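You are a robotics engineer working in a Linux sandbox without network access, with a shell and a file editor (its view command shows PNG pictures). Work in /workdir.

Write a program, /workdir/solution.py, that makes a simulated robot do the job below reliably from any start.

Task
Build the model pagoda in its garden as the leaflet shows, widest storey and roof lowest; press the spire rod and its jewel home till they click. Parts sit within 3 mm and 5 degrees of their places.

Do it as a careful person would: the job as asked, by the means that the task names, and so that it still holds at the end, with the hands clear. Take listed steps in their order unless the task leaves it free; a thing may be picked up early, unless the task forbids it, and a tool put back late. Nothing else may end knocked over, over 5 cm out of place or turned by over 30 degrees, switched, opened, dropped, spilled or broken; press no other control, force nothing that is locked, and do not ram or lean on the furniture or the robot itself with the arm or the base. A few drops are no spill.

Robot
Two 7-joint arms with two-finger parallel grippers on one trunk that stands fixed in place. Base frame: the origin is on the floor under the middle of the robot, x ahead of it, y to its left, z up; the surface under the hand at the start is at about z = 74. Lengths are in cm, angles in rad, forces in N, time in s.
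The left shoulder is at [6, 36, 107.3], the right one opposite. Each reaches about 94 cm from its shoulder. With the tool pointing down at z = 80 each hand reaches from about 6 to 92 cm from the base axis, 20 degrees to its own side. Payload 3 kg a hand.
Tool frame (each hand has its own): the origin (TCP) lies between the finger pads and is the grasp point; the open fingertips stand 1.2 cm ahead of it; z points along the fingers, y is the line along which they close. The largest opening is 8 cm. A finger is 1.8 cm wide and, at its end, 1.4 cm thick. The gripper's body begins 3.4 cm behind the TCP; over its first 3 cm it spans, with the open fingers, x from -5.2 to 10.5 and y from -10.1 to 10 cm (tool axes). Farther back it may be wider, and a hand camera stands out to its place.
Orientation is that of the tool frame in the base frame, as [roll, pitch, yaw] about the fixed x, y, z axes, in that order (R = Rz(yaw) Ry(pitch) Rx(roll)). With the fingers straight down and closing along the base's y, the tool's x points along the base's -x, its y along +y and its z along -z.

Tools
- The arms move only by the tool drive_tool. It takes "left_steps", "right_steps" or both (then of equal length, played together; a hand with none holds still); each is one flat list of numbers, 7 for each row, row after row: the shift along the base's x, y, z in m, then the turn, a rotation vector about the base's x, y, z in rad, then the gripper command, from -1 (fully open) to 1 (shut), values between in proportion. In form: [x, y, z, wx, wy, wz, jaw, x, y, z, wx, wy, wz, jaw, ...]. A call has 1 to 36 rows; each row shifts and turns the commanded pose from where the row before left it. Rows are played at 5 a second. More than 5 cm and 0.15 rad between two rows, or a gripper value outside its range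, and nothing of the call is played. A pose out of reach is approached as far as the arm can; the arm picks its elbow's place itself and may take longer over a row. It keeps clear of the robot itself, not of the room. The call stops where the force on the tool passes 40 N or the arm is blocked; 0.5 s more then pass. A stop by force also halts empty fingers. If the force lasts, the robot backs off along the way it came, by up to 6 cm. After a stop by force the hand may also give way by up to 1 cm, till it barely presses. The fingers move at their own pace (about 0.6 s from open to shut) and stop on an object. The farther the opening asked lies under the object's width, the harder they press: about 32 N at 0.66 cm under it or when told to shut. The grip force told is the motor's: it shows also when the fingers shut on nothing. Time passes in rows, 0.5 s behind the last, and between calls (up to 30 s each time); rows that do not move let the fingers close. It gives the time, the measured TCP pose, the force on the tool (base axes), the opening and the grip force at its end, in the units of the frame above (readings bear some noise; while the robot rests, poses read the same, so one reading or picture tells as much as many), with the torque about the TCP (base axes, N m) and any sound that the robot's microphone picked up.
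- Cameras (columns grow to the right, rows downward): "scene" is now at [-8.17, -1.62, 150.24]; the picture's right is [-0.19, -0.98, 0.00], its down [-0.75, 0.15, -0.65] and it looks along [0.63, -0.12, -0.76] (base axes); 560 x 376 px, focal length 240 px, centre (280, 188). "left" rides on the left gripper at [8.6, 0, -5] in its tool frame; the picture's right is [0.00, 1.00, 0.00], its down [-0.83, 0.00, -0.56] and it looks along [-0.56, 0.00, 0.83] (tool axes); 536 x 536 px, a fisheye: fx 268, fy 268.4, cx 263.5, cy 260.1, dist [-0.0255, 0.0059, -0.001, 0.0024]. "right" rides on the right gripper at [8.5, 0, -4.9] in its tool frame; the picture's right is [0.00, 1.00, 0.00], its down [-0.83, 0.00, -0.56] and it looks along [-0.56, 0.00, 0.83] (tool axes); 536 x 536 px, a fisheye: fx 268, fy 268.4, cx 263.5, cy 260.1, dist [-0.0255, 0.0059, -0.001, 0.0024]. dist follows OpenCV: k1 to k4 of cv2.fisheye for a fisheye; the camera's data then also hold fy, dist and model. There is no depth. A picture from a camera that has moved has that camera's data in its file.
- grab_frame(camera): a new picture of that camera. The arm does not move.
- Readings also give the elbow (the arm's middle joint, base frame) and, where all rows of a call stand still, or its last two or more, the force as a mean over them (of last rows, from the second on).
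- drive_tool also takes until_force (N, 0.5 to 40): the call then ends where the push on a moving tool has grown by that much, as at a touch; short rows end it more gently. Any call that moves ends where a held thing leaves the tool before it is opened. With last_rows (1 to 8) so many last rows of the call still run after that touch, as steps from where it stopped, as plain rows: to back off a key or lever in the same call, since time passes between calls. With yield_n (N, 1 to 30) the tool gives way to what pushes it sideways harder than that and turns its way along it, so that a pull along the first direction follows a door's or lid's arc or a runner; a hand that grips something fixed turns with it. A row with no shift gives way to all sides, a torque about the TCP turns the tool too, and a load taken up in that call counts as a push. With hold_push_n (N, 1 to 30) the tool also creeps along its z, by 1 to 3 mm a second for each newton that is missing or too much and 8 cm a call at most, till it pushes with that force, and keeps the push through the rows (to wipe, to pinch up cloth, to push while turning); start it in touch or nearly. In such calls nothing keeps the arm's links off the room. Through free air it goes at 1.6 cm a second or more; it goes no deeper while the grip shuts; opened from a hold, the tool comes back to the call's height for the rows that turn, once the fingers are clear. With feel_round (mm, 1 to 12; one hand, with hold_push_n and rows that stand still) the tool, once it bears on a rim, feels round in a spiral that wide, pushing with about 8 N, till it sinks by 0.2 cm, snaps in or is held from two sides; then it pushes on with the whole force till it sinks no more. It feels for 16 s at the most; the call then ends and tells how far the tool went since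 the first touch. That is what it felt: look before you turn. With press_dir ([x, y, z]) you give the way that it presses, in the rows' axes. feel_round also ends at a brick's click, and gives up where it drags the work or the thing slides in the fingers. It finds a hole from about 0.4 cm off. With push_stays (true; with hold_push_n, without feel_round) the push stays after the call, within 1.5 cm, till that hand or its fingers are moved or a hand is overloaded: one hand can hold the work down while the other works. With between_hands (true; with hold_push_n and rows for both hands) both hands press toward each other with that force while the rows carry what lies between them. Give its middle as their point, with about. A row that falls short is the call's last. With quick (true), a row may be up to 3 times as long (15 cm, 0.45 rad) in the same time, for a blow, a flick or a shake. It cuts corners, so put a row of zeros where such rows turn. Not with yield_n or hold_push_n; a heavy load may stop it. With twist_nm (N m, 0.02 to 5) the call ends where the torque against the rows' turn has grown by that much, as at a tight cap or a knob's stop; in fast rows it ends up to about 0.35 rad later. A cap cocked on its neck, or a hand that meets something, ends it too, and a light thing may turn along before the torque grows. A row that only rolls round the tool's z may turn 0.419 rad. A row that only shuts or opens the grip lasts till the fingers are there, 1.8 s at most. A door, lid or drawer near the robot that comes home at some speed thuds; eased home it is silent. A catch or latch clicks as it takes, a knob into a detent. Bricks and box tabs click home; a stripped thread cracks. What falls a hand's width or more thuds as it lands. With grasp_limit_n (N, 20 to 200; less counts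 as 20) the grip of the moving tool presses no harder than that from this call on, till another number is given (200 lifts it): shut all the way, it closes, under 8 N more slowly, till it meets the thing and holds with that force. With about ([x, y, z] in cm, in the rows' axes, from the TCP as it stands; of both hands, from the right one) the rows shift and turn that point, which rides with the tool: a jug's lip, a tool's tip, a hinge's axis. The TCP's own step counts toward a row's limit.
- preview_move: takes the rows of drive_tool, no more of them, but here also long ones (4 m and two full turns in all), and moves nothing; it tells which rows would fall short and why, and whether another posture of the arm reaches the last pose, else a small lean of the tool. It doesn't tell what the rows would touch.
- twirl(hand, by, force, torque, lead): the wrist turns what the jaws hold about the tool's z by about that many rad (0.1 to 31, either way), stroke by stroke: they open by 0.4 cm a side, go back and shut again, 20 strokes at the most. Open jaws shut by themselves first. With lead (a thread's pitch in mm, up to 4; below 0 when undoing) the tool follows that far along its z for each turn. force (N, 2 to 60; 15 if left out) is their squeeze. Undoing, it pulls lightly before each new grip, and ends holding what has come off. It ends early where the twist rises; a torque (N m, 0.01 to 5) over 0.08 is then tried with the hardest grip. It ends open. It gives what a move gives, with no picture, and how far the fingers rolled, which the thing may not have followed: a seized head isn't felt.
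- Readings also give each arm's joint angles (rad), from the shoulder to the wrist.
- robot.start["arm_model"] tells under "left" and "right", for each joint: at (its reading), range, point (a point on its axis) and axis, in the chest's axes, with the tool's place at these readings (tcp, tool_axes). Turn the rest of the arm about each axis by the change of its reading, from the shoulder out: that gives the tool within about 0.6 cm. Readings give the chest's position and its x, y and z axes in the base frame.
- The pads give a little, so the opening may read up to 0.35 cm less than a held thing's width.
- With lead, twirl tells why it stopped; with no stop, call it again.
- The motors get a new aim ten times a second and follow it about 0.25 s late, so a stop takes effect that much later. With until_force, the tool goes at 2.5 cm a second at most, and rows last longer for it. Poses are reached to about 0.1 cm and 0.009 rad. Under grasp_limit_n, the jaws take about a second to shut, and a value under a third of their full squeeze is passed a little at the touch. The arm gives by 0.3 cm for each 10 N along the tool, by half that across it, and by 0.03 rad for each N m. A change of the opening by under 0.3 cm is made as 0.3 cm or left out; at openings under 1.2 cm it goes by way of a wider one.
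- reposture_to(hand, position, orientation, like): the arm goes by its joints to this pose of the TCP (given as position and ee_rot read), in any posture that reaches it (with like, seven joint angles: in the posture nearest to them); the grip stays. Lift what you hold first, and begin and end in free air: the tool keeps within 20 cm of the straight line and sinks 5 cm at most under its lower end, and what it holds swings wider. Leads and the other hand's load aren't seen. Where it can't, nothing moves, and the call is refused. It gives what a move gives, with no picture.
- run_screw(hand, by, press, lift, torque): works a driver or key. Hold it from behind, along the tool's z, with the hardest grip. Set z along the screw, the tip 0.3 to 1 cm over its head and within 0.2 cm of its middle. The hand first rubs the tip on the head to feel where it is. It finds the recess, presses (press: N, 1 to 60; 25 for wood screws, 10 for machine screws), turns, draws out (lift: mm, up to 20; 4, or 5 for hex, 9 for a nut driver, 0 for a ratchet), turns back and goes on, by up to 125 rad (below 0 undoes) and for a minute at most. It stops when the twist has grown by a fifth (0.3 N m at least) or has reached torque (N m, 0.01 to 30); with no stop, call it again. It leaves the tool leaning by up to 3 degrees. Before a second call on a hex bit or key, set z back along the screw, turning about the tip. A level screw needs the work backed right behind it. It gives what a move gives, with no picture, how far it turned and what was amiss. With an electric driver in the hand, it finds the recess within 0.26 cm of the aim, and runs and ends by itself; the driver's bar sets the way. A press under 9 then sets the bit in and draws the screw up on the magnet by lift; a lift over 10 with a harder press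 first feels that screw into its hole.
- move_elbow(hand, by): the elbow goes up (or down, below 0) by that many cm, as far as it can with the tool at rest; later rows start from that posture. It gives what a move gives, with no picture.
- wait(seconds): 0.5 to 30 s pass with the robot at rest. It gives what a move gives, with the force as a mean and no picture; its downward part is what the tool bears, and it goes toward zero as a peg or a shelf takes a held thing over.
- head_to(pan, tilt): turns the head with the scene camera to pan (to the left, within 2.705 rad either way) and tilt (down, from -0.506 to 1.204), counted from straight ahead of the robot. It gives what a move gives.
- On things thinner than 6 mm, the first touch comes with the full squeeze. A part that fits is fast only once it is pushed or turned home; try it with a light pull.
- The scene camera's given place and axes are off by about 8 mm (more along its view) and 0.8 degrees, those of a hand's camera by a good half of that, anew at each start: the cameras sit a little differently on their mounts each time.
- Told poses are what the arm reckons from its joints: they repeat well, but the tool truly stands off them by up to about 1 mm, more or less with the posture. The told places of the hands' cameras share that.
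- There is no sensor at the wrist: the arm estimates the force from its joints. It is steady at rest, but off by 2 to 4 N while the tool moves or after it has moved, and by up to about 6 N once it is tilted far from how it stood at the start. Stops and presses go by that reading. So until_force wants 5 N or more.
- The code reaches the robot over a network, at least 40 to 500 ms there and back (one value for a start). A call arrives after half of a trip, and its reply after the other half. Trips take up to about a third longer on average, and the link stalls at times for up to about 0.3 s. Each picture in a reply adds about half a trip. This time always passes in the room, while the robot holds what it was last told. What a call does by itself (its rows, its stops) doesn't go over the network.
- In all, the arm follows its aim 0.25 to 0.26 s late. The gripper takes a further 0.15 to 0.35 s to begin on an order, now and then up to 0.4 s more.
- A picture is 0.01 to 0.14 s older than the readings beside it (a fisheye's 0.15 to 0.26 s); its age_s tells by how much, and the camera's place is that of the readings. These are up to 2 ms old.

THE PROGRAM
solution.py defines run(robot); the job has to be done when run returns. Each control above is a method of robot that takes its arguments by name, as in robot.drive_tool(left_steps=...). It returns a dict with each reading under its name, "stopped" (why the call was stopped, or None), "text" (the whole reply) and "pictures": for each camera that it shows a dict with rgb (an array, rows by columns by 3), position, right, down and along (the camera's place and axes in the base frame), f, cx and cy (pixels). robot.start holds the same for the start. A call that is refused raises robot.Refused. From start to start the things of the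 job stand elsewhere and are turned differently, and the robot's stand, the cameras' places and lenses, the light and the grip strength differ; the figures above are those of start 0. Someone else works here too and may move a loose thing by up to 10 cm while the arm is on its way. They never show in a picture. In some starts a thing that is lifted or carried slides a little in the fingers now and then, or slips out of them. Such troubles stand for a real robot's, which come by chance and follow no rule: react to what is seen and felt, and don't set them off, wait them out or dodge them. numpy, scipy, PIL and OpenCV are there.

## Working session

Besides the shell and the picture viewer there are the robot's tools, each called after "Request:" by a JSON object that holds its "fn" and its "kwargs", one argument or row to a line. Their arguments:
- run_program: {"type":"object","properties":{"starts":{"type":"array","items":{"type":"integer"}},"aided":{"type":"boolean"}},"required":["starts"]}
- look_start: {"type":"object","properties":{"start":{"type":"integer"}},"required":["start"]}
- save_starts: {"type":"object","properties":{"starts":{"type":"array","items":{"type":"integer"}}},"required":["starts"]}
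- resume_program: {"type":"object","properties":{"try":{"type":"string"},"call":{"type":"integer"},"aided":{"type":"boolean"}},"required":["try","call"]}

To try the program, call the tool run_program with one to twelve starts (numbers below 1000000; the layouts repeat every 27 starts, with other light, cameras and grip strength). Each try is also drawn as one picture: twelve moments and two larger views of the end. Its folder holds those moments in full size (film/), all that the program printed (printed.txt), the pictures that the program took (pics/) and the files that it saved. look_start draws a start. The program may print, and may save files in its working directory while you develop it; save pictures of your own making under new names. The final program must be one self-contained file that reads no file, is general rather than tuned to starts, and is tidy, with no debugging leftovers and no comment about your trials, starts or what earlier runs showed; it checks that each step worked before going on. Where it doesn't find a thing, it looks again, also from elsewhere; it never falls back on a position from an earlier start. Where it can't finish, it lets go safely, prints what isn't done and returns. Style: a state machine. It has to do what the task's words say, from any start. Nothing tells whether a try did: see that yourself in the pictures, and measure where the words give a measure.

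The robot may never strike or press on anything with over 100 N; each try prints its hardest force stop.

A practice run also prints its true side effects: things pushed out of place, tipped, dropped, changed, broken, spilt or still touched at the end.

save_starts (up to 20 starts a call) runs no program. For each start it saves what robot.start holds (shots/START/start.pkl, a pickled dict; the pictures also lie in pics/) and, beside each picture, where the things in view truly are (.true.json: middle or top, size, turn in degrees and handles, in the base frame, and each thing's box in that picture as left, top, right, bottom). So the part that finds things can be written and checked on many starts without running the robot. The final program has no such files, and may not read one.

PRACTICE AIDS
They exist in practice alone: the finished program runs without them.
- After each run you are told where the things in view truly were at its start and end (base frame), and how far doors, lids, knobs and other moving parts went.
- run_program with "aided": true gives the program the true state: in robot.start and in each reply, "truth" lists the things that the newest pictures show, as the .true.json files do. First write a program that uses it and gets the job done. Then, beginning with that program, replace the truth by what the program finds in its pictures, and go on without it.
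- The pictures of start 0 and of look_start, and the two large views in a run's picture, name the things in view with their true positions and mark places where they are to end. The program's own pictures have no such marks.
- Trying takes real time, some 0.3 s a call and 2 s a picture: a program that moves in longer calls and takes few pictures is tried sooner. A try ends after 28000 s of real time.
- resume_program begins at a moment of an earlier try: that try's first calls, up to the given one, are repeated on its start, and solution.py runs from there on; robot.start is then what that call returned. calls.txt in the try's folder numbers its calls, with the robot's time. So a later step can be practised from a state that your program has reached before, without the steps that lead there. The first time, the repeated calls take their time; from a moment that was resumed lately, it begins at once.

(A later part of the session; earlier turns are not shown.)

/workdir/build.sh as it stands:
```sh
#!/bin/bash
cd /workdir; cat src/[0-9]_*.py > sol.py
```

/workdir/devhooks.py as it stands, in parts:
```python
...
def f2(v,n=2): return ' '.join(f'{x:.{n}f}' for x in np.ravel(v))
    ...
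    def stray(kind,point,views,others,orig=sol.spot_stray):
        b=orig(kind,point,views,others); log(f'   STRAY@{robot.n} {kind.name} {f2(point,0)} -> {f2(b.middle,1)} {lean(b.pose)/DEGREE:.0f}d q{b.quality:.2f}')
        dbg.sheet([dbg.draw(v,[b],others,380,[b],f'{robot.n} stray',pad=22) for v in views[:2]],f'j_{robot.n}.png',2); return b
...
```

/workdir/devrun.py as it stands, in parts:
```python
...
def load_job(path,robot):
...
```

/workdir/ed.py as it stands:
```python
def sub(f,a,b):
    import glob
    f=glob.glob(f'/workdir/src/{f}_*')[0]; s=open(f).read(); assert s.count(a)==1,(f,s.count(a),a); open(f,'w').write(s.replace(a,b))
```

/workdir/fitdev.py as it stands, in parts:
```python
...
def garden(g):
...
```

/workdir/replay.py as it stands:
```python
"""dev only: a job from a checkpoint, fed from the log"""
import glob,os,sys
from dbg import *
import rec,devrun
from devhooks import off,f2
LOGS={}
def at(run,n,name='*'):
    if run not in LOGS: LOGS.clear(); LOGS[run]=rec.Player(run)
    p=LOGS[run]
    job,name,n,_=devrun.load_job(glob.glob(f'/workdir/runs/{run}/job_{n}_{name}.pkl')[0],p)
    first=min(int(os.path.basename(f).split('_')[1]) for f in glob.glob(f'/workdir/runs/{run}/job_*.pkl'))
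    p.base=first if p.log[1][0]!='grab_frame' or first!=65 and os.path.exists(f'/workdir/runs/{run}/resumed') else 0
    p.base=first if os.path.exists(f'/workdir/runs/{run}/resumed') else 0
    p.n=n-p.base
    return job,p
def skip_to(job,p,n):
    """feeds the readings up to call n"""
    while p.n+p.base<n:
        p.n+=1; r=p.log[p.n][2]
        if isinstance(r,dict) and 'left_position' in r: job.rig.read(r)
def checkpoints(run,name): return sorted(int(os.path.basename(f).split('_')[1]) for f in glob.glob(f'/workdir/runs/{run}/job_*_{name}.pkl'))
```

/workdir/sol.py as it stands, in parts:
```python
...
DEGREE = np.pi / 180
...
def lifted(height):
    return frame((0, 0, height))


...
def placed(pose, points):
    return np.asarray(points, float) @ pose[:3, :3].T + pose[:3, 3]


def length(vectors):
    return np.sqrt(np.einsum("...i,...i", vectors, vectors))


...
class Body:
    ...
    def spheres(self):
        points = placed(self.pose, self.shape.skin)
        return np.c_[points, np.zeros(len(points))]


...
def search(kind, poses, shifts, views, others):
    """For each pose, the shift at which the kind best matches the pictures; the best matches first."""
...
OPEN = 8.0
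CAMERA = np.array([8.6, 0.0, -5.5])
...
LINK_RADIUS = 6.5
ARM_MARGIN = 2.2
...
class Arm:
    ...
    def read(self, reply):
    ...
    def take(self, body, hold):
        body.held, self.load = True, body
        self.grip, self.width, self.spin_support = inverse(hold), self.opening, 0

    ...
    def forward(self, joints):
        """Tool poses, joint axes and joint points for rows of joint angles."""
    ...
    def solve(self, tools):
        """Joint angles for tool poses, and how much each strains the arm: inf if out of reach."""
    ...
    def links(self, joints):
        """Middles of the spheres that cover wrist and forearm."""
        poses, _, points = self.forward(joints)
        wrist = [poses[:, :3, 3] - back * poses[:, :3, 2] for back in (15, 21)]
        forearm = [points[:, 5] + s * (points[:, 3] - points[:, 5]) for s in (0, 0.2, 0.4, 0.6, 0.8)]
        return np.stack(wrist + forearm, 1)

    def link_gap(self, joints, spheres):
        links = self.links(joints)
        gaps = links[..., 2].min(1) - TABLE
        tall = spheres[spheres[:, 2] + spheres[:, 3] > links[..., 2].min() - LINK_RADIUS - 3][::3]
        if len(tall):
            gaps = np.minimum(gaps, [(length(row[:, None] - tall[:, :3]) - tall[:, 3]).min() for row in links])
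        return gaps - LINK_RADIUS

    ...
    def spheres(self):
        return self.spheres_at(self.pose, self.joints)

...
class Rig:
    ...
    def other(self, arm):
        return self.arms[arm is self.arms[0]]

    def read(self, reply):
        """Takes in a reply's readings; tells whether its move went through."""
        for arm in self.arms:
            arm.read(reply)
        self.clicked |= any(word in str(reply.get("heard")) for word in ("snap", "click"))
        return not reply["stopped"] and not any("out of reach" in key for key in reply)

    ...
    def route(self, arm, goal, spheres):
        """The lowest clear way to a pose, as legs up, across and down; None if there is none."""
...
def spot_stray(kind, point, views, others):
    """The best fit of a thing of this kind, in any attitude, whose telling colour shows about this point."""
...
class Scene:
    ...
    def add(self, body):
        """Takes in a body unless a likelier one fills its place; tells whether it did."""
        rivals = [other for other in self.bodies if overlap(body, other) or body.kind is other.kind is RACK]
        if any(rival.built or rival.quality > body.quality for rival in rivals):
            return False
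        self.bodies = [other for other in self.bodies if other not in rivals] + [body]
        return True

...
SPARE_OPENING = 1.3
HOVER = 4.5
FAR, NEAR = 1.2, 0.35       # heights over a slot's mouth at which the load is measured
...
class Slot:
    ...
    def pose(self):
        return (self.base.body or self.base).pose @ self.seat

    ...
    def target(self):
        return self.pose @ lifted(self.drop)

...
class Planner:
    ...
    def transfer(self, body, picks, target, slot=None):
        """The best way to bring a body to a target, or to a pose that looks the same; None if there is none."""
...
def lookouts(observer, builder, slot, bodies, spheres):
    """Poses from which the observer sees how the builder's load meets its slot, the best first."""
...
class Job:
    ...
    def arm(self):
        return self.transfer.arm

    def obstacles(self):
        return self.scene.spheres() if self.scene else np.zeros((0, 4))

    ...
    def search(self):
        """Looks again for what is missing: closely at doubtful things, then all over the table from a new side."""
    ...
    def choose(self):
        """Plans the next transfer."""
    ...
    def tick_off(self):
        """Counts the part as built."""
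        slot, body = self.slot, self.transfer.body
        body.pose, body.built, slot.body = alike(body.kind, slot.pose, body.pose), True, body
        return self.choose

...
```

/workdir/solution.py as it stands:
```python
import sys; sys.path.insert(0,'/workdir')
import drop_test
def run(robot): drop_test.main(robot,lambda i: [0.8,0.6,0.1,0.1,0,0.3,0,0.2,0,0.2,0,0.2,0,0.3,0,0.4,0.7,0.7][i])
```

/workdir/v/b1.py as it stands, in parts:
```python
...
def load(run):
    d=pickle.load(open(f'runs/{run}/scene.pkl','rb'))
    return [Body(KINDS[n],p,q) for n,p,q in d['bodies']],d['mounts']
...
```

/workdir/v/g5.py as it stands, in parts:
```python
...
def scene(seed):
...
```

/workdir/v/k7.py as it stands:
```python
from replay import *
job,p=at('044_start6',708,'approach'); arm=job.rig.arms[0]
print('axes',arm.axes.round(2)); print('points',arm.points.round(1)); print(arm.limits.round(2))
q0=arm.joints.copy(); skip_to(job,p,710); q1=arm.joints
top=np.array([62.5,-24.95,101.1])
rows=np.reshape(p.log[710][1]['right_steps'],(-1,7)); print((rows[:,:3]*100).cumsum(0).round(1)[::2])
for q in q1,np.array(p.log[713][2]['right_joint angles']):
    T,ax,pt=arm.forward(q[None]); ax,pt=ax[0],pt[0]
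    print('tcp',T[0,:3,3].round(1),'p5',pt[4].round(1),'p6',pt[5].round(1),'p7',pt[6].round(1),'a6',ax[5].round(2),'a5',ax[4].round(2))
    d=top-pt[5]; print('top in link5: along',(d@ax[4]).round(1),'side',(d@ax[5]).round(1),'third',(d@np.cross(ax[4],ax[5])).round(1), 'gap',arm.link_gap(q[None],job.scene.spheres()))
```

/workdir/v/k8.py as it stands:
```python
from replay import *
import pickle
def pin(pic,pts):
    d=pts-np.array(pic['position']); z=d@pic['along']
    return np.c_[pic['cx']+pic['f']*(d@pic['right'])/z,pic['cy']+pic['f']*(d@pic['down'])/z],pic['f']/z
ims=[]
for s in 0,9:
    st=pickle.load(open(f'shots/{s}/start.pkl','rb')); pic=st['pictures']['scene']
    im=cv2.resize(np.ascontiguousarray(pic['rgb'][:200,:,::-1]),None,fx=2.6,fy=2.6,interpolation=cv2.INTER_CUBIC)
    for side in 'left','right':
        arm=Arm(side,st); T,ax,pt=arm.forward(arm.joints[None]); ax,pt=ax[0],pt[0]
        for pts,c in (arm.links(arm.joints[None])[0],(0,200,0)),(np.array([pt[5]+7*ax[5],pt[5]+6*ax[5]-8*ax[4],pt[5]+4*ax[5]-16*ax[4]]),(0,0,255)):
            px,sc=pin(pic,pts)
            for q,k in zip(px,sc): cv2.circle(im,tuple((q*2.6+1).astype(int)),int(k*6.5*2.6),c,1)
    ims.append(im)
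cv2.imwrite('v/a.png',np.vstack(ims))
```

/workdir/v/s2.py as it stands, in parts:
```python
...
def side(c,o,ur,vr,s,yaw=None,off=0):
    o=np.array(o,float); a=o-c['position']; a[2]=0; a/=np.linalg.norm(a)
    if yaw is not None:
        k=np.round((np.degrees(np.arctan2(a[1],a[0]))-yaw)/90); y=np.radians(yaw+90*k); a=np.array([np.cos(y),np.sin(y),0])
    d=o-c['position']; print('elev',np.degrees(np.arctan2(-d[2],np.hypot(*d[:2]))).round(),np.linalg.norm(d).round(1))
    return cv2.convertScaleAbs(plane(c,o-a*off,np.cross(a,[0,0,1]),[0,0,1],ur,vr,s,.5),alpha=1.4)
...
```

View /workdir/v/a.png

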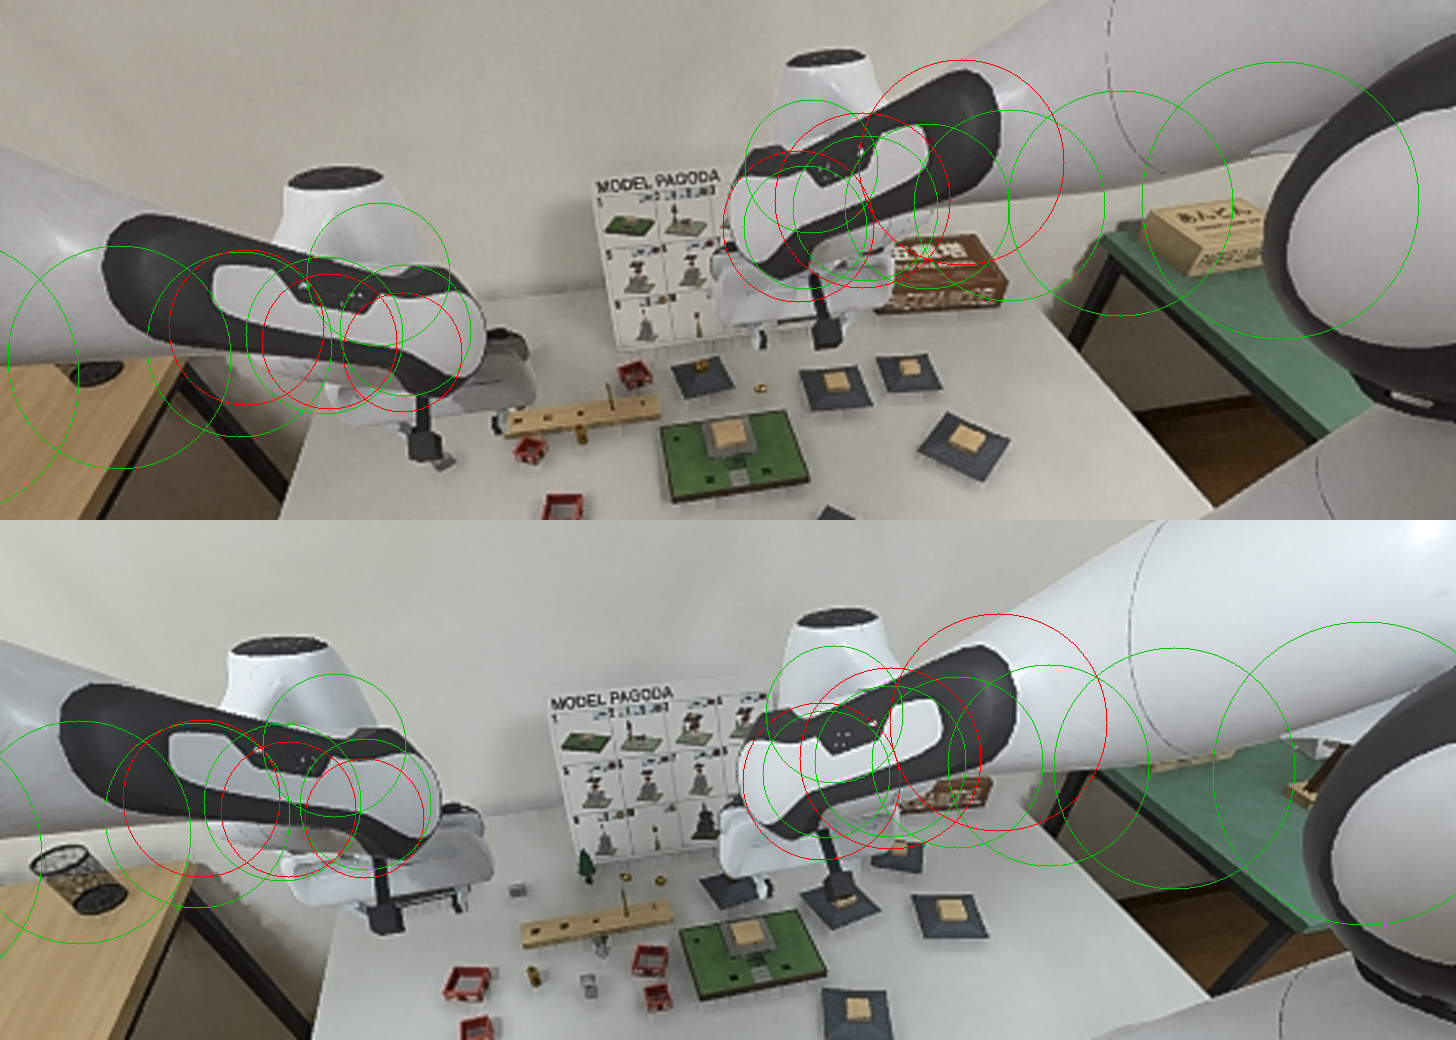

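```bash
cd /workdir && export PYTHONPATH=$PYTHONPATH:.; cat > /tmp/e4.py <<'E'
from ed import sub
sub(4,'''        poses, _, points = self.forward(joints)
        wrist = [poses[:, :3, 3] - back * poses[:, :3, 2] for back in (15, 21)]
        forearm = [points[:, 5] + s * (points[:, 3] - points[:, 5]) for s in (0, 0.2, 0.4, 0.6, 0.8)]
''','''        poses, axes, points = self.forward(joints)
        wrist = [poses[:, :3, 3] - back * poses[:, :3, 2] for back in (15, 21, 25)]
        forearm = [points[:, 5] - back * axes[:, 4] - self.sign * inward * axes[:, 5] for back, inward in FOREARM]
''')
sub(4,'''LINK_RADIUS = 6.5
''','''LINK_RADIUS = 6.5
# Spheres on the forearm: how far back from the wrist, and how far towards the plate on its inner side.
FOREARM = [(0, 0), (0, 7.5), (7, 0), (7, 6.5), (14, 0), (14, 4.5), (21, 1), (28, 0), (35, 0)]
''')
E
python3 /tmp/e4.py; ./build.sh; python3 - <<'E'
s=open('v/k8.py').read()
s=s.replace(",(np.array([pt[5]+7*ax[5],pt[5]+6*ax[5]-8*ax[4],pt[5]+4*ax[5]-16*ax[4]]),(0,0,255)):",",:").replace("for s in 0,9","for s in 0,5")
open('v/k8.py','w').write(s)
E
python3 v/k8.py; python3 v/k7.py | tail -4
```

```text
tcp [ 79.7 -39.5  80.3] p5 [ 62.  -41.2  94.1] p6 [ 62.  -41.2  94.1] p7 [ 74.7 -39.2  89. ] a6 [-0.21  0.97 -0.15] a5 [ 0.53 -0.02 -0.85]
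top in link5: along -5.9 side 14.6 third 8.1 gap [-1.97]
tcp [ 79.9 -40.   76. ] p5 [ 62.1 -41.5  89.6] p6 [ 62.1 -41.5  89.6] p7 [ 74.8 -39.6  84.6] a6 [-0.21  0.97 -0.16] a5 [ 0.49 -0.04 -0.87]
top in link5: along -10.5 side 14.1 third 9.9 gap [-1.93]
```

View /workdir/v/a.png

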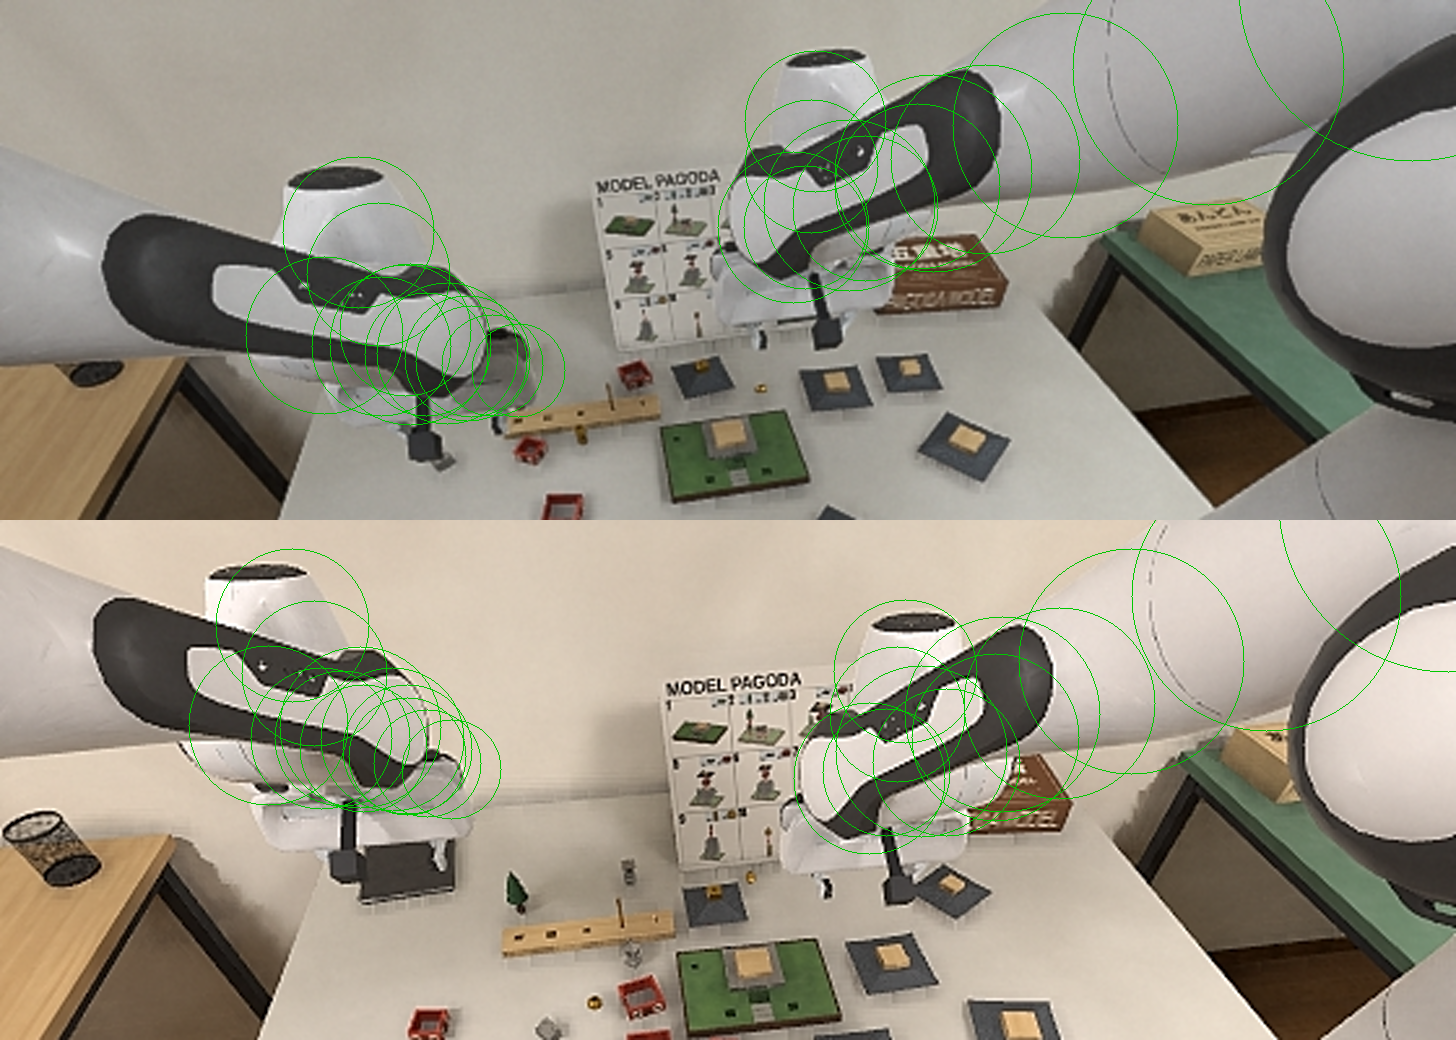

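```bash
cd /workdir && export PYTHONPATH=$PYTHONPATH:.; cat > /tmp/e5.py <<'E'
from ed import sub
sub(4,"points[:, 5] - back * axes[:, 4] - self.sign * inward * axes[:, 5] for","points[:, 5] + self.sign * (back * axes[:, 4] - inward * axes[:, 5]) for")
E
python3 /tmp/e5.py; ./build.sh; python3 v/k8.py; cat > v/k9.py <<'E'
from replay import *
import sys
G={'arm':[],'scene':[],'obs':[],'table':[]}
for run in sys.argv[1:]:
    for name in 'align','lift','release':
        for f in glob.glob(f'runs/{run}/job_*_{name}.pkl'):
            job=devrun.load_job(f,None)[0]; a=job.arm; o=job.rig.other(a); n=int(f.split('job_')[1].split('_')[0]); k=job.transfer.body.kind.name
            sp=job.scene.spheres([job.transfer.body])
            if name=='align':
                if job.looks or job.pecks: continue
                G['arm'].append((o.link_gap(o.joints[None],a.spheres())[0],run,n,k)); G['obs'].append((o.link_gap(o.joints[None],sp)[0],run,n,k))
            else: G['scene'].append((a.link_gap(a.joints[None],sp)[0],run,n,k,name))
for k,v in G.items():
    if v:
        print(k,len(v),np.percentile([x[0] for x in v],[0,2,5,10,25,50]).round(1))
        for x in sorted(v)[:8]: print('   ',round(x[0],1),*x[1:])
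E
python3 v/k9.py $(ls runs | grep -E "^(036|041)_")
```

```text
arm 408 [-3.7 -2.9 -2.1 -0.7  2.2  4.6]
    -3.7 036_start60 279 widest roof
    -3.6 041_start68 288 widest roof
    -3.5 036_start62 277 widest roof
    -3.5 036_start60 174 lantern
    -3.4 036_start57 294 widest roof
    -3.4 041_start74 115 tree
    -3.4 036_start55 285 widest roof
    -3.2 036_start62 454 narrow storey
scene 865 [-0.4  1.8  3.3  6.2 10.  11.7]
    -0.4 036_start65 669 dome lift
    0.2 036_start58 647 ring stack lift
    0.2 036_start62 562 narrowest roof lift
    0.3 036_start58 682 jewel lift
    0.4 036_start64 537 narrowest roof lift
    0.4 041_start69 533 narrowest roof lift
    0.8 041_start76 595 narrowest roof lift
    0.8 041_start77 590 narrowest roof lift
obs 408 [12.4 13.4 14.2 15.8 18.5 23. ]
    12.4 041_start77 149 tree
    12.4 036_start59 208 lantern
    13.2 036_start58 117 stair
    13.2 041_start74 147 stair
    13.2 036_start61 83 tree
    13.3 041_start71 110 stair
    13.3 041_start72 117 stair
    13.3 036_start59 144 stair
```

View /workdir/v/a.png

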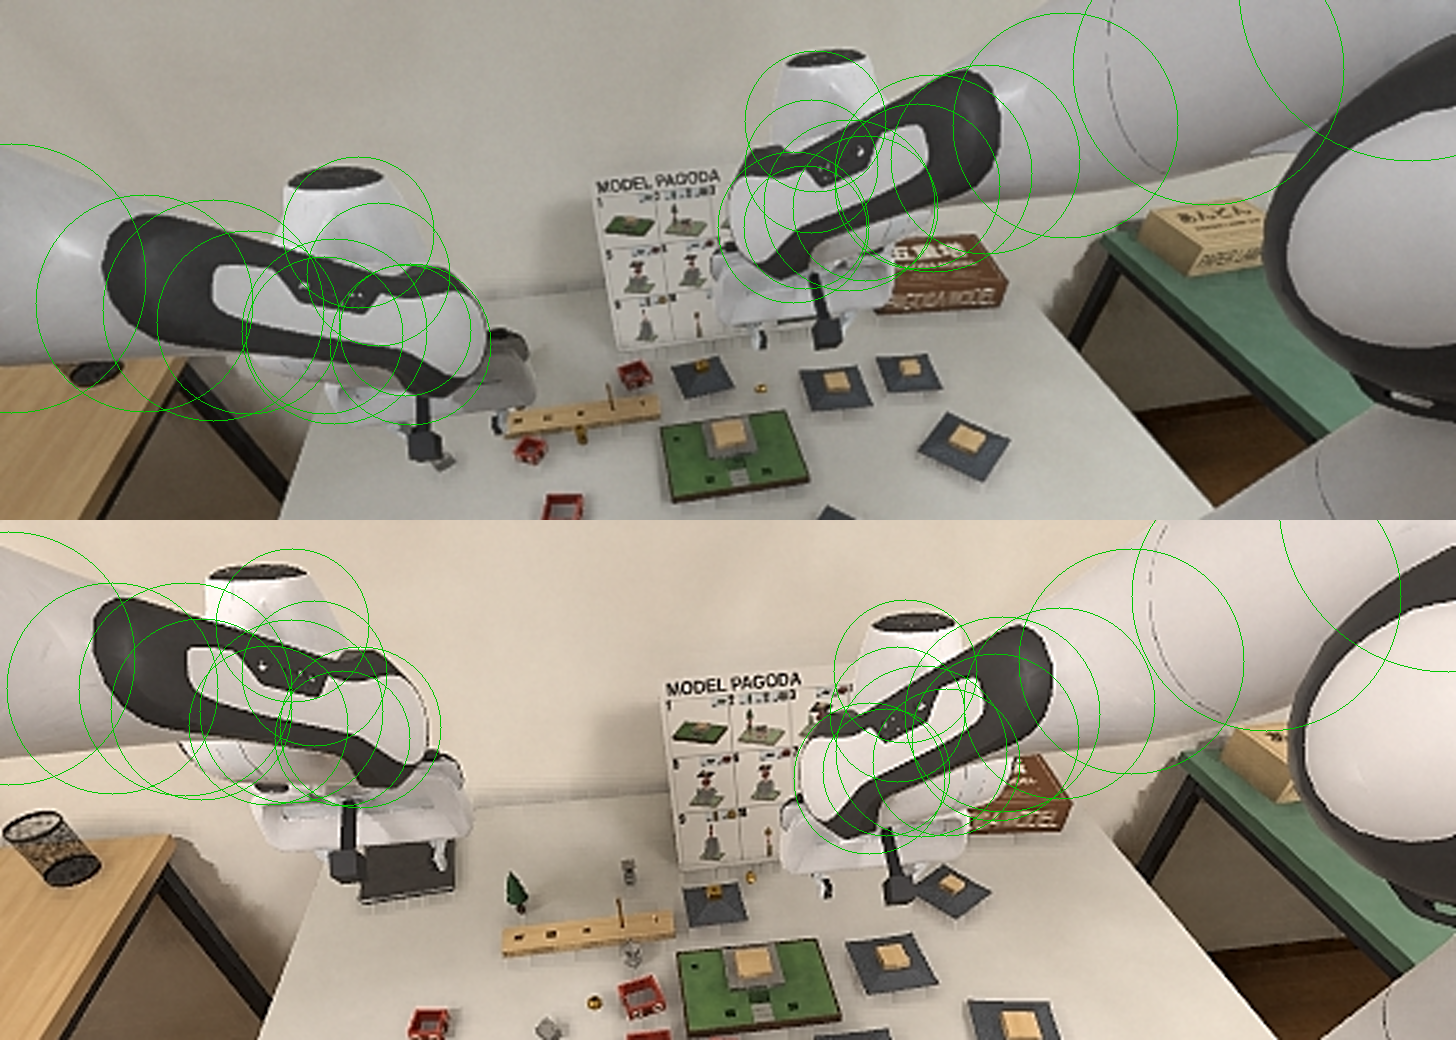

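```bash
cd /workdir && export PYTHONPATH=$PYTHONPATH:.; cat > /tmp/e6.py <<'E'
from ed import sub
sub(4,"np.c_[links, np.full(len(links), LINK_RADIUS + ARM_MARGIN)]])","np.c_[links, np.full(len(links), LINK_RADIUS)]])")
sub(4,"ARM_MARGIN = 2.2","HAND_MARGIN = 2.2")
sub(4,"np.full(len(hand), ARM_MARGIN)","np.full(len(hand), HAND_MARGIN)")
E
python3 /tmp/e6.py; ./build.sh; cat > v/k10.py <<'E'
from replay import *
import sys
rows=[]
for run in sys.argv[1:]:
    for f in glob.glob(f'runs/{run}/job_*_align.pkl'):
        job=devrun.load_job(f,None)[0]; arm=job.arm; o=job.rig.other(arm); slot=job.slot; n=int(f.split('job_')[1].split('_')[0])
        if job.looks or job.pecks: continue
        hand = np.vstack([arm.spheres(), arm.load.spheres()])
        stroke = [hand + (0, 0, height - FAR, 0) for height in (slot.drop - slot.depth, FAR, HOVER)]
        new=next(lookouts(o,arm,slot,job.scene.bodies,np.vstack([job.obstacles(),*stroke])),None)
        mouth=placed(slot.pose,(0,0,slot.depth))
        def d(t):
            e=placed(t,CAMERA)-mouth; return round(np.arctan2(e[1],e[0])/DEGREE),round(np.arcsin(e[2]/length(e))/DEGREE),round(length(e))
        a,b=d(o.pose),new is not None and d(new)
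        rows.append((a[2],b[2] if b else 99))
        if not b or b[2]>a[2]+3: print(run,n,slot.kind.name,a,b,flush=True)
rows=np.array(rows); print(len(rows),rows.mean(0),(rows[:,0]!=rows[:,1]).mean())
E
(python3 v/k10.py 036_start60 041_start68 036_start62 041_start73 > /tmp/a.txt & python3 v/k10.py 036_start57 041_start74 036_start55 041_start77 > /tmp/b.txt; wait); cat /tmp/a.txt /tmp/b.txt
```

```text
72 [24.69 24.83] 0.19444444444444445
72 [25.19 25.07] 0.1111111111111111
```

```bash
cd /workdir && export PYTHONPATH=$PYTHONPATH:.; cat > v/k11.py <<'E'
from replay import *
import sys
out=[]
for run in sys.argv[1:]:
    for f in glob.glob(f'runs/{run}/job_*_lift.pkl'):
        job=devrun.load_job(f,None)[0]; a=job.arm; n=int(f.split('job_')[1].split('_')[0]); k=job.transfer.body.kind.name
        sp=job.scene.spheres([job.transfer.body]); j=a.solve(a.pose[None])[0]
        real,model=a.link_gap(a.joints[None],sp)[0],a.link_gap(j,sp)[0]
        if min(real,model)<6: out.append((round(real,1),round(model,1),round(a.joints[2],1),round(length(a.links(j)-a.links(a.joints[None]))[0,3:9].max(),1),run,n,k,f2(job.transfer.body.middle-job.scene.garden.middle,0)))
for o in sorted(out): print(*o)
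E
python3 v/k11.py $(ls runs | grep -E "^(036|041|044)_") | cut -c1-100 | head -70
```

```text
-1.8 -4.8 0.0 3.4 044_start6 714 dome 21 -15 -1
-1.3 -1.6 0.3 0.9 044_start8 1180 jewel 17 10 -1
-0.9 -1.1 0.2 2.4 044_start11 837 dome 13 -11 -1
-0.4 -1.1 0.5 5.6 036_start65 669 dome 13 -11 -1
0.2 -0.4 0.2 1.9 036_start58 647 ring stack 23 -7 -0
0.2 0.2 0.3 3.7 036_start62 562 narrowest roof 16 -4 0
0.3 -1.7 0.4 5.4 036_start58 682 jewel 11 -13 -1
0.4 0.1 0.5 5.6 044_start6 728 dome 21 -15 -1
0.4 0.2 0.5 5.4 044_start8 976 narrowest roof 16 -4 0
0.4 0.4 0.0 0.4 041_start69 533 narrowest roof 15 -7 0
0.4 0.4 0.3 3.3 036_start64 537 narrowest roof 16 -6 0
0.4 0.5 0.2 3.1 044_start6 615 narrowest roof 15 -8 0
0.6 0.7 0.3 3.2 044_start12 737 narrowest roof 17 -8 0
0.7 2.7 -0.4 5.8 044_start2 953 jewel 6 -21 -1
0.8 0.3 0.5 6.2 041_start76 595 narrowest roof 15 -8 0
0.8 1.0 0.3 3.0 041_start77 590 narrowest roof 17 -8 0
0.9 0.4 0.6 7.7 036_start60 552 narrowest roof 15 -8 0
0.9 1.5 0.5 3.8 041_start68 555 narrowest roof 18 2 0
0.9 1.6 0.4 2.9 044_start14 737 narrowest roof 18 2 0
1.0 3.0 0.3 4.4 036_start56 626 dome -0 15 -1
1.1 1.5 0.2 2.0 044_start3 641 narrowest roof 18 -6 0
1.2 2.7 0.6 7.0 044_start11 771 narrowest roof 19 1 0
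1.3 -0.4 0.3 4.3 036_start55 699 jewel 16 -16 -1
1.6 1.1 0.3 2.2 041_start71 488 narrowest storey 13 5 -1
1.6 1.7 0.1 0.7 036_start57 557 narrowest roof 18 -7 0
1.6 2.5 0.6 6.0 036_start65 599 narrowest roof 19 1 0
1.6 3.2 -0.3 4.1 044_start2 931 jewel 6 -22 -1
1.7 1.8 0.1 0.8 041_start69 519 narrowest roof 19 -8 0
1.7 2.6 0.7 7.7 036_start60 586 rod 13 10 2
1.8 1.6 -0.1 0.8 036_start61 744 jewel 25 22 -1
1.8 3.0 0.4 4.0 036_start54 553 narrowest roof 20 2 0
1.9 1.7 0.6 6.6 041_start75 552 narrowest roof 19 -8 0
1.9 2.1 -0.1 0.3 041_start69 639 ring stack 24 3 -0
2.0 1.7 0.4 3.8 041_start71 277 wide storey 23 6 -1
2.0 2.0 0.4 4.3 041_start71 527 narrowest roof 15 -6 0
2.0 2.2 0.2 2.2 044_start8 98 tree 33 23 2
2.1 2.1 0.2 2.3 044_start8 256 tree 33 23 2
2.1 2.1 0.3 4.4 044_start14 379 widest storey 31 21 -1
2.1 2.4 0.1 2.8 041_start68 246 widest storey 31 20 -1
2.1 2.7 0.5 4.1 041_start76 561 narrowest storey 23 16 -1
2.2 2.8 0.2 2.2 041_start72 555 rod 14 14 2
2.3 2.9 0.3 3.1 036_start58 540 narrowest roof 15 0 0
2.4 2.4 0.2 3.5 041_start78 81 jewel 24 24 -1
2.4 2.4 0.4 3.9 041_start77 90 narrow storey 22 17 -1
2.4 2.6 0.1 1.3 036_start55 557 narrowest roof 21 -3 0
2.5 2.9 0.4 4.3 044_start6 649 rod 13 10 2
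2.5 3.1 0.7 6.4 041_start73 544 narrowest roof 17 -1 0
2.6 2.9 0.2 1.9 036_start61 534 narrowest roof 21 -9 0
2.6 3.1 0.5 4.6 041_start74 543 narrowest roof 18 -2 0
2.7 2.6 0.3 2.9 041_start78 545 narrowest roof 15 1 0
2.7 3.0 0.2 1.9 041_start70 529 narrowest roof 20 -11 0
2.7 3.4 0.3 3.3 041_start72 521 narrowest roof 22 -3 0
2.9 2.9 0.2 1.1 041_start68 658 ring stack -2 14 -0
2.9 2.9 0.4 4.9 044_start6 680 dome -14 -3 -1
3.0 3.1 0.4 3.3 044_start14 836 ring stack -2 14 -0
3.1 3.1 2.3 10.6 036_start60 619 dome -14 -3 -1
3.1 3.2 0.4 3.3 044_start8 630 widest storey 22 8 -1
3.2 1.2 0.4 3.3 036_start64 610 dome 21 11 -1
3.2 1.8 0.2 2.5 041_start74 680 jewel 7 -19 -1
3.2 3.2 0.4 3.7 036_start62 238 widest storey 22 8 -1
3.2 5.2 0.5 6.0 036_start65 737 jewel 7 19 -1
3.3 3.1 0.3 1.9 044_start8 937 narrowest storey 14 6 -1
3.3 3.2 0.2 2.9 036_start59 505 narrowest storey -12 6 -1
3.3 3.3 0.1 0.6 036_start57 523 narrowest storey 23 4 -1
3.3 4.1 0.6 4.0 036_start60 516 narrowest storey 23 13 -1
3.4 3.0 0.3 2.0 036_start62 523 narrowest storey 13 6 -1
3.4 3.4 0.2 1.7 044_start3 610 narrowest storey 23 4 -1
3.4 3.4 0.3 3.4 036_start59 202 lantern 27 17 0
3.5 3.2 -0.1 0.9 044_start2 801 dome -1 15 -1
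3.5 3.5 0.4 4.3 041_start78 68 stair 25 19 -1
```

```bash
cd /workdir && export PYTHONPATH=$PYTHONPATH:.; cat > /tmp/e7.py <<'E'
from ed import sub
sub(4,'''        if np.isinf(strain[0]):
            return None
        spin''','''        if np.isinf(strain[0]) or arm.link_gap(joints, spheres)[0] < 0.5:
            return None
        spin''')
E
python3 /tmp/e7.py; ./build.sh; cat > v/simplan.py <<'E'
"""plays the planner through on the first checkpoint of runs"""
from replay import *
import sys,time
def put(arm,pose): arm.pose=arm.aim=pose; arm.joints=arm.solve(pose[None])[0][0]
for run in sys.argv[1:]:
    f=sorted(glob.glob(f'runs/{run}/job_*_approach.pkl'),key=lambda f:int(f.split('job_')[1].split('_')[0]))[0]
    job=devrun.load_job(f,None)[0]; t0=time.process_time(); notes=[]; rig=job.rig
    for s in job.slots: s.foreseen=False; s.tries=0
    job.searches=1
    for step in range(40):
        for a in rig.arms: put(a,a.park); a.load=None
        nxt=job.choose().__name__
        if nxt!='approach': notes.append(nxt+(' '+job.slot.kind.name if nxt!='inspect' else '')); break
        tr=job.transfer; arm=tr.arm; b=tr.body; name=b.kind.name.replace('narrowest','top')
        arm.opening=arm.asked=min(tr.width+SPARE_OPENING,OPEN)
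        sp=lambda: np.vstack([job.obstacles(),rig.other(arm).spheres()])
        hover=lifted(HOVER)@b.pose@tr.hold
        if rig.route(arm,hover,sp()) is None: notes.append('NOROUTE '+name); arm.shunned.append(b.pose@tr.hold); continue
        put(arm,hover); arm.opening=arm.asked=tr.width; arm.take(b,tr.hold); b.pose=arm.pose@arm.grip
        h=tr.slot.depth-tr.slot.drop+FAR if tr.slot else FAR
        if rig.route(arm,lifted(h)@tr.target@tr.hold,sp()) is None: notes.append('NOCARRY '+name)
        b.held=False; b.pose=tr.target
        if tr.slot:
            job.tick_off()
            if tr.cost>4: notes.append(f'{name} c{tr.cost:.1f}')
        else: notes.append(f'via {name}@{sum(bool(s.body) for s in job.slots)}')
    print(run,int(run.split('start')[1])%27,', '.join(notes),round(time.process_time()-t0),flush=True)
E
(python3 v/simplan.py $(ls runs | grep -E "^036_") 042_start13 > /tmp/a.txt 2>&1 & python3 v/simplan.py $(ls runs | grep -E "^041_") 044_start12 $(ls runs | grep -E "start(26|53)$" | tail -1) > /tmp/b.txt 2>&1; wait); cat /tmp/a.txt /tmp/b.txt
```

```text
Still running in the background as job /tmp/bash_jobs.1000/801c0520d052 (pid 16299).
```

```bash
cd /workdir; ls /tmp/bash_jobs.1000/801c0520d052; cat /tmp/bash_jobs.1000/801c0520d052/rc; cat /tmp/a.txt /tmp/b.txt
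```

```text
pid
rc
stderr
stdout
waiter
0
036_start54 0 via jewel@0, inspect 43
036_start55 1 jewel c4.8, inspect 42
036_start56 2 via stair@0, via jewel@0, inspect 69
036_start57 3 via jewel@0, inspect 41
036_start58 4 via ring stack@0, jewel c4.6, inspect 65
036_start59 5 via top roof@0, via jewel@0, inspect 59
036_start60 6 via jewel@0, inspect 40
036_start61 7 jewel c7.1, inspect 27
036_start62 8 via jewel@0, inspect 50
036_start63 9 via middling roof@0, via jewel@0, inspect 35
036_start64 10 via narrow storey@0, via dome@0, via ring stack@0, inspect 66
036_start65 11 via narrow storey@0, via lantern@0, via lantern@0, inspect 41
042_start13 13 via middling storey@0, via jewel@0, inspect 43
041_start68 14 via stair@0, inspect 46
041_start69 15 via jewel@0, inspect 45
041_start70 16 via jewel@0, inspect 55
041_start71 17 inspect 24
041_start72 18 inspect 27
041_start73 19 via jewel@0, inspect 50
041_start74 20 via top storey@0, via ring stack@0, jewel c4.0, inspect 69
041_start75 21 via jewel@0, inspect 54
041_start76 22 via dome@0, via ring stack@0, via jewel@0, jewel c4.6, inspect 100
041_start77 23 via lantern@0, via narrow storey@0, via dome@0, via jewel@0, inspect 78
041_start78 24 via stair@0, via jewel@0, inspect 50
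041_start79 25 inspect 18
044_start12 12 via dome@0, inspect 31
030_start53 26 via tree@0, via stair@0, via ring stack@0, via jewel@0, inspect 59
```

```bash
cd /workdir && export PYTHONPATH=$PYTHONPATH:.; grep "approach.*jewel" runs/036_start61/trace.txt | cut -c1-120; cat > /tmp/e8.py <<'E'
from ed import sub
sub(8,'''                body = max(body, spot_stray(kind, body.middle, views, scene.bodies), key=lambda match: match.quality)
''','''                stray = spot_stray(kind, body.middle, views, scene.bodies)
                body = stray if stray.quality > body.quality + 0.1 else body
''')
E
python3 /tmp/e8.py; ./build.sh; cat > v/tidy.py <<'E'
import ast,re,builtins,collections
src=open('sol.py').read(); t=ast.parse(src)
words=collections.Counter(re.findall(r'[A-Za-z_]\w*',src))
defs=set()
for n in ast.walk(t):
    if isinstance(n,(ast.FunctionDef,ast.ClassDef)): defs.add(n.name)
    elif isinstance(n,ast.Name) and isinstance(n.ctx,ast.Store): defs.add(n.id)
    elif isinstance(n,ast.arg): defs.add(n.arg)
    elif isinstance(n,ast.alias): defs.add((n.asname or n.name).split('.')[0])
    elif isinstance(n,ast.Attribute) and isinstance(n.ctx,ast.Store): defs.add(n.attr)
print('once',[d for d in defs if words[d]==1])
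print('undefined',{n.id for n in ast.walk(t) if isinstance(n,ast.Name) and n.id not in defs and not hasattr(builtins,n.id)})
print('long',[i+1 for i,l in enumerate(src.split('\n')) if len(l)>125], len(src.split('\n')))
print([l.strip() for l in src.split('\n') if re.search(r'print\(|open\(|start \d|trial|TODO|truth',l)])
E
python3 v/tidy.py; sed -n 1,30p sol.py; grep -n "^ *# " sol.py | grep -v "# ----" | cut -c1-170
```

```text
[737] t1373 cpu269 approach === jewel l c7.1 w1.6 t37/52 y-139/-30 at 84.6 7.0 74.8
once ['__post_init__']
undefined set()
long [] 2444
['print("Not done:", ", ".join(undone))']
"""Builds the model pagoda in its garden with two arms and their hand cameras.

Lengths are in cm, angles in rad. A pose is a 4x4 matrix in the base frame.
"""
from contextlib import suppress
from dataclasses import dataclass, replace
from functools import cached_property, lru_cache
from itertools import islice, product

import cv2
import numpy as np
from scipy.spatial import ConvexHull
from scipy.spatial.transform import Rotation

TABLE = 74.0
WORK_AREA = ((20.0, -82.0), (99.0, 52.0))
DEGREE = np.pi / 180
QUARTER = np.pi / 2


# ---------------------------------------------------------------- geometry

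def frame(shift=(0, 0, 0), turn=(0, 0, 0)):
    """The pose with this origin and this rotation vector."""
    pose = np.eye(4)
    pose[:3, :3] = cv2.Rodrigues(np.array(turn, float))[0]
    pose[:3, 3] = shift
    return pose


494:# log(R/G) and log(B/G) of each colour, against the table's
806:# Spheres on the forearm: how far back from the wrist, and how far towards the plate on its inner side.
1013:            # The commanded pose lasts from call to call, so only a share of a small miss is made up for.
1166:# The known surfaces against which a patch of each colour stands out.
1213:            # The tree is darker than the lawn.
1216:            # On the table, stone has to be told from shadow by its grain.
1512:# In degrees; at -79 the camera just clears the table over a lying tree, and the wrist over a standing one.
1611:            # The other hand's camera is to come near, and to see round parts from the side of a finger.
1945:# Yaw, rise and tilt in degrees of the views round the garden, for the right arm; the left one's are mirrored.
1947:# Where to try next, in x and y, when a part meets the rim of its slot.
1949:# With the tree, the turn of whose peg is hard to see, turns in degrees are tried instead.
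2201:            # Fingers that go on closing would squeeze the cone out, should it slide.
2404:                # Its colour gives no clue to it between the platform and the path.
```

```bash
cd /workdir && ./build.sh && python3 v/tidy.py; cp sol.py solution.py && wc -l solution.py && cp -r src src_045 && head -60 solution.py
```

```text
once ['__post_init__']
undefined set()
long [] 2444
['print("Not done:", ", ".join(undone))']
2443 solution.py
"""Builds the model pagoda in its garden with two arms and their hand cameras.

Lengths are in cm, angles in rad. A pose is a 4x4 matrix in the base frame.
"""
from contextlib import suppress
from dataclasses import dataclass, replace
from functools import cached_property, lru_cache
from itertools import islice, product

import cv2
import numpy as np
from scipy.spatial import ConvexHull
from scipy.spatial.transform import Rotation

TABLE = 74.0
WORK_AREA = ((20.0, -82.0), (99.0, 52.0))
DEGREE = np.pi / 180
QUARTER = np.pi / 2


# ---------------------------------------------------------------- geometry

def frame(shift=(0, 0, 0), turn=(0, 0, 0)):
    """The pose with this origin and this rotation vector."""
    pose = np.eye(4)
    pose[:3, :3] = cv2.Rodrigues(np.array(turn, float))[0]
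    pose[:3, 3] = shift
    return pose


def yawed(angle):
    return frame(turn=(0, 0, angle))


def pitched(angle):
    return frame(turn=(0, angle, 0))


def lifted(height):
    return frame((0, 0, height))


def inverse(pose):
    return np.linalg.inv(pose)


def placed(pose, points):
    return np.asarray(points, float) @ pose[:3, :3].T + pose[:3, 3]


def length(vectors):
    return np.sqrt(np.einsum("...i,...i", vectors, vectors))


def unit(vectors):
    return vectors / np.maximum(length(vectors), 1e-9)[..., None]


def turn_between(start, end):
    """The rotation vector, in base axes, that turns one pose into the other."""
```

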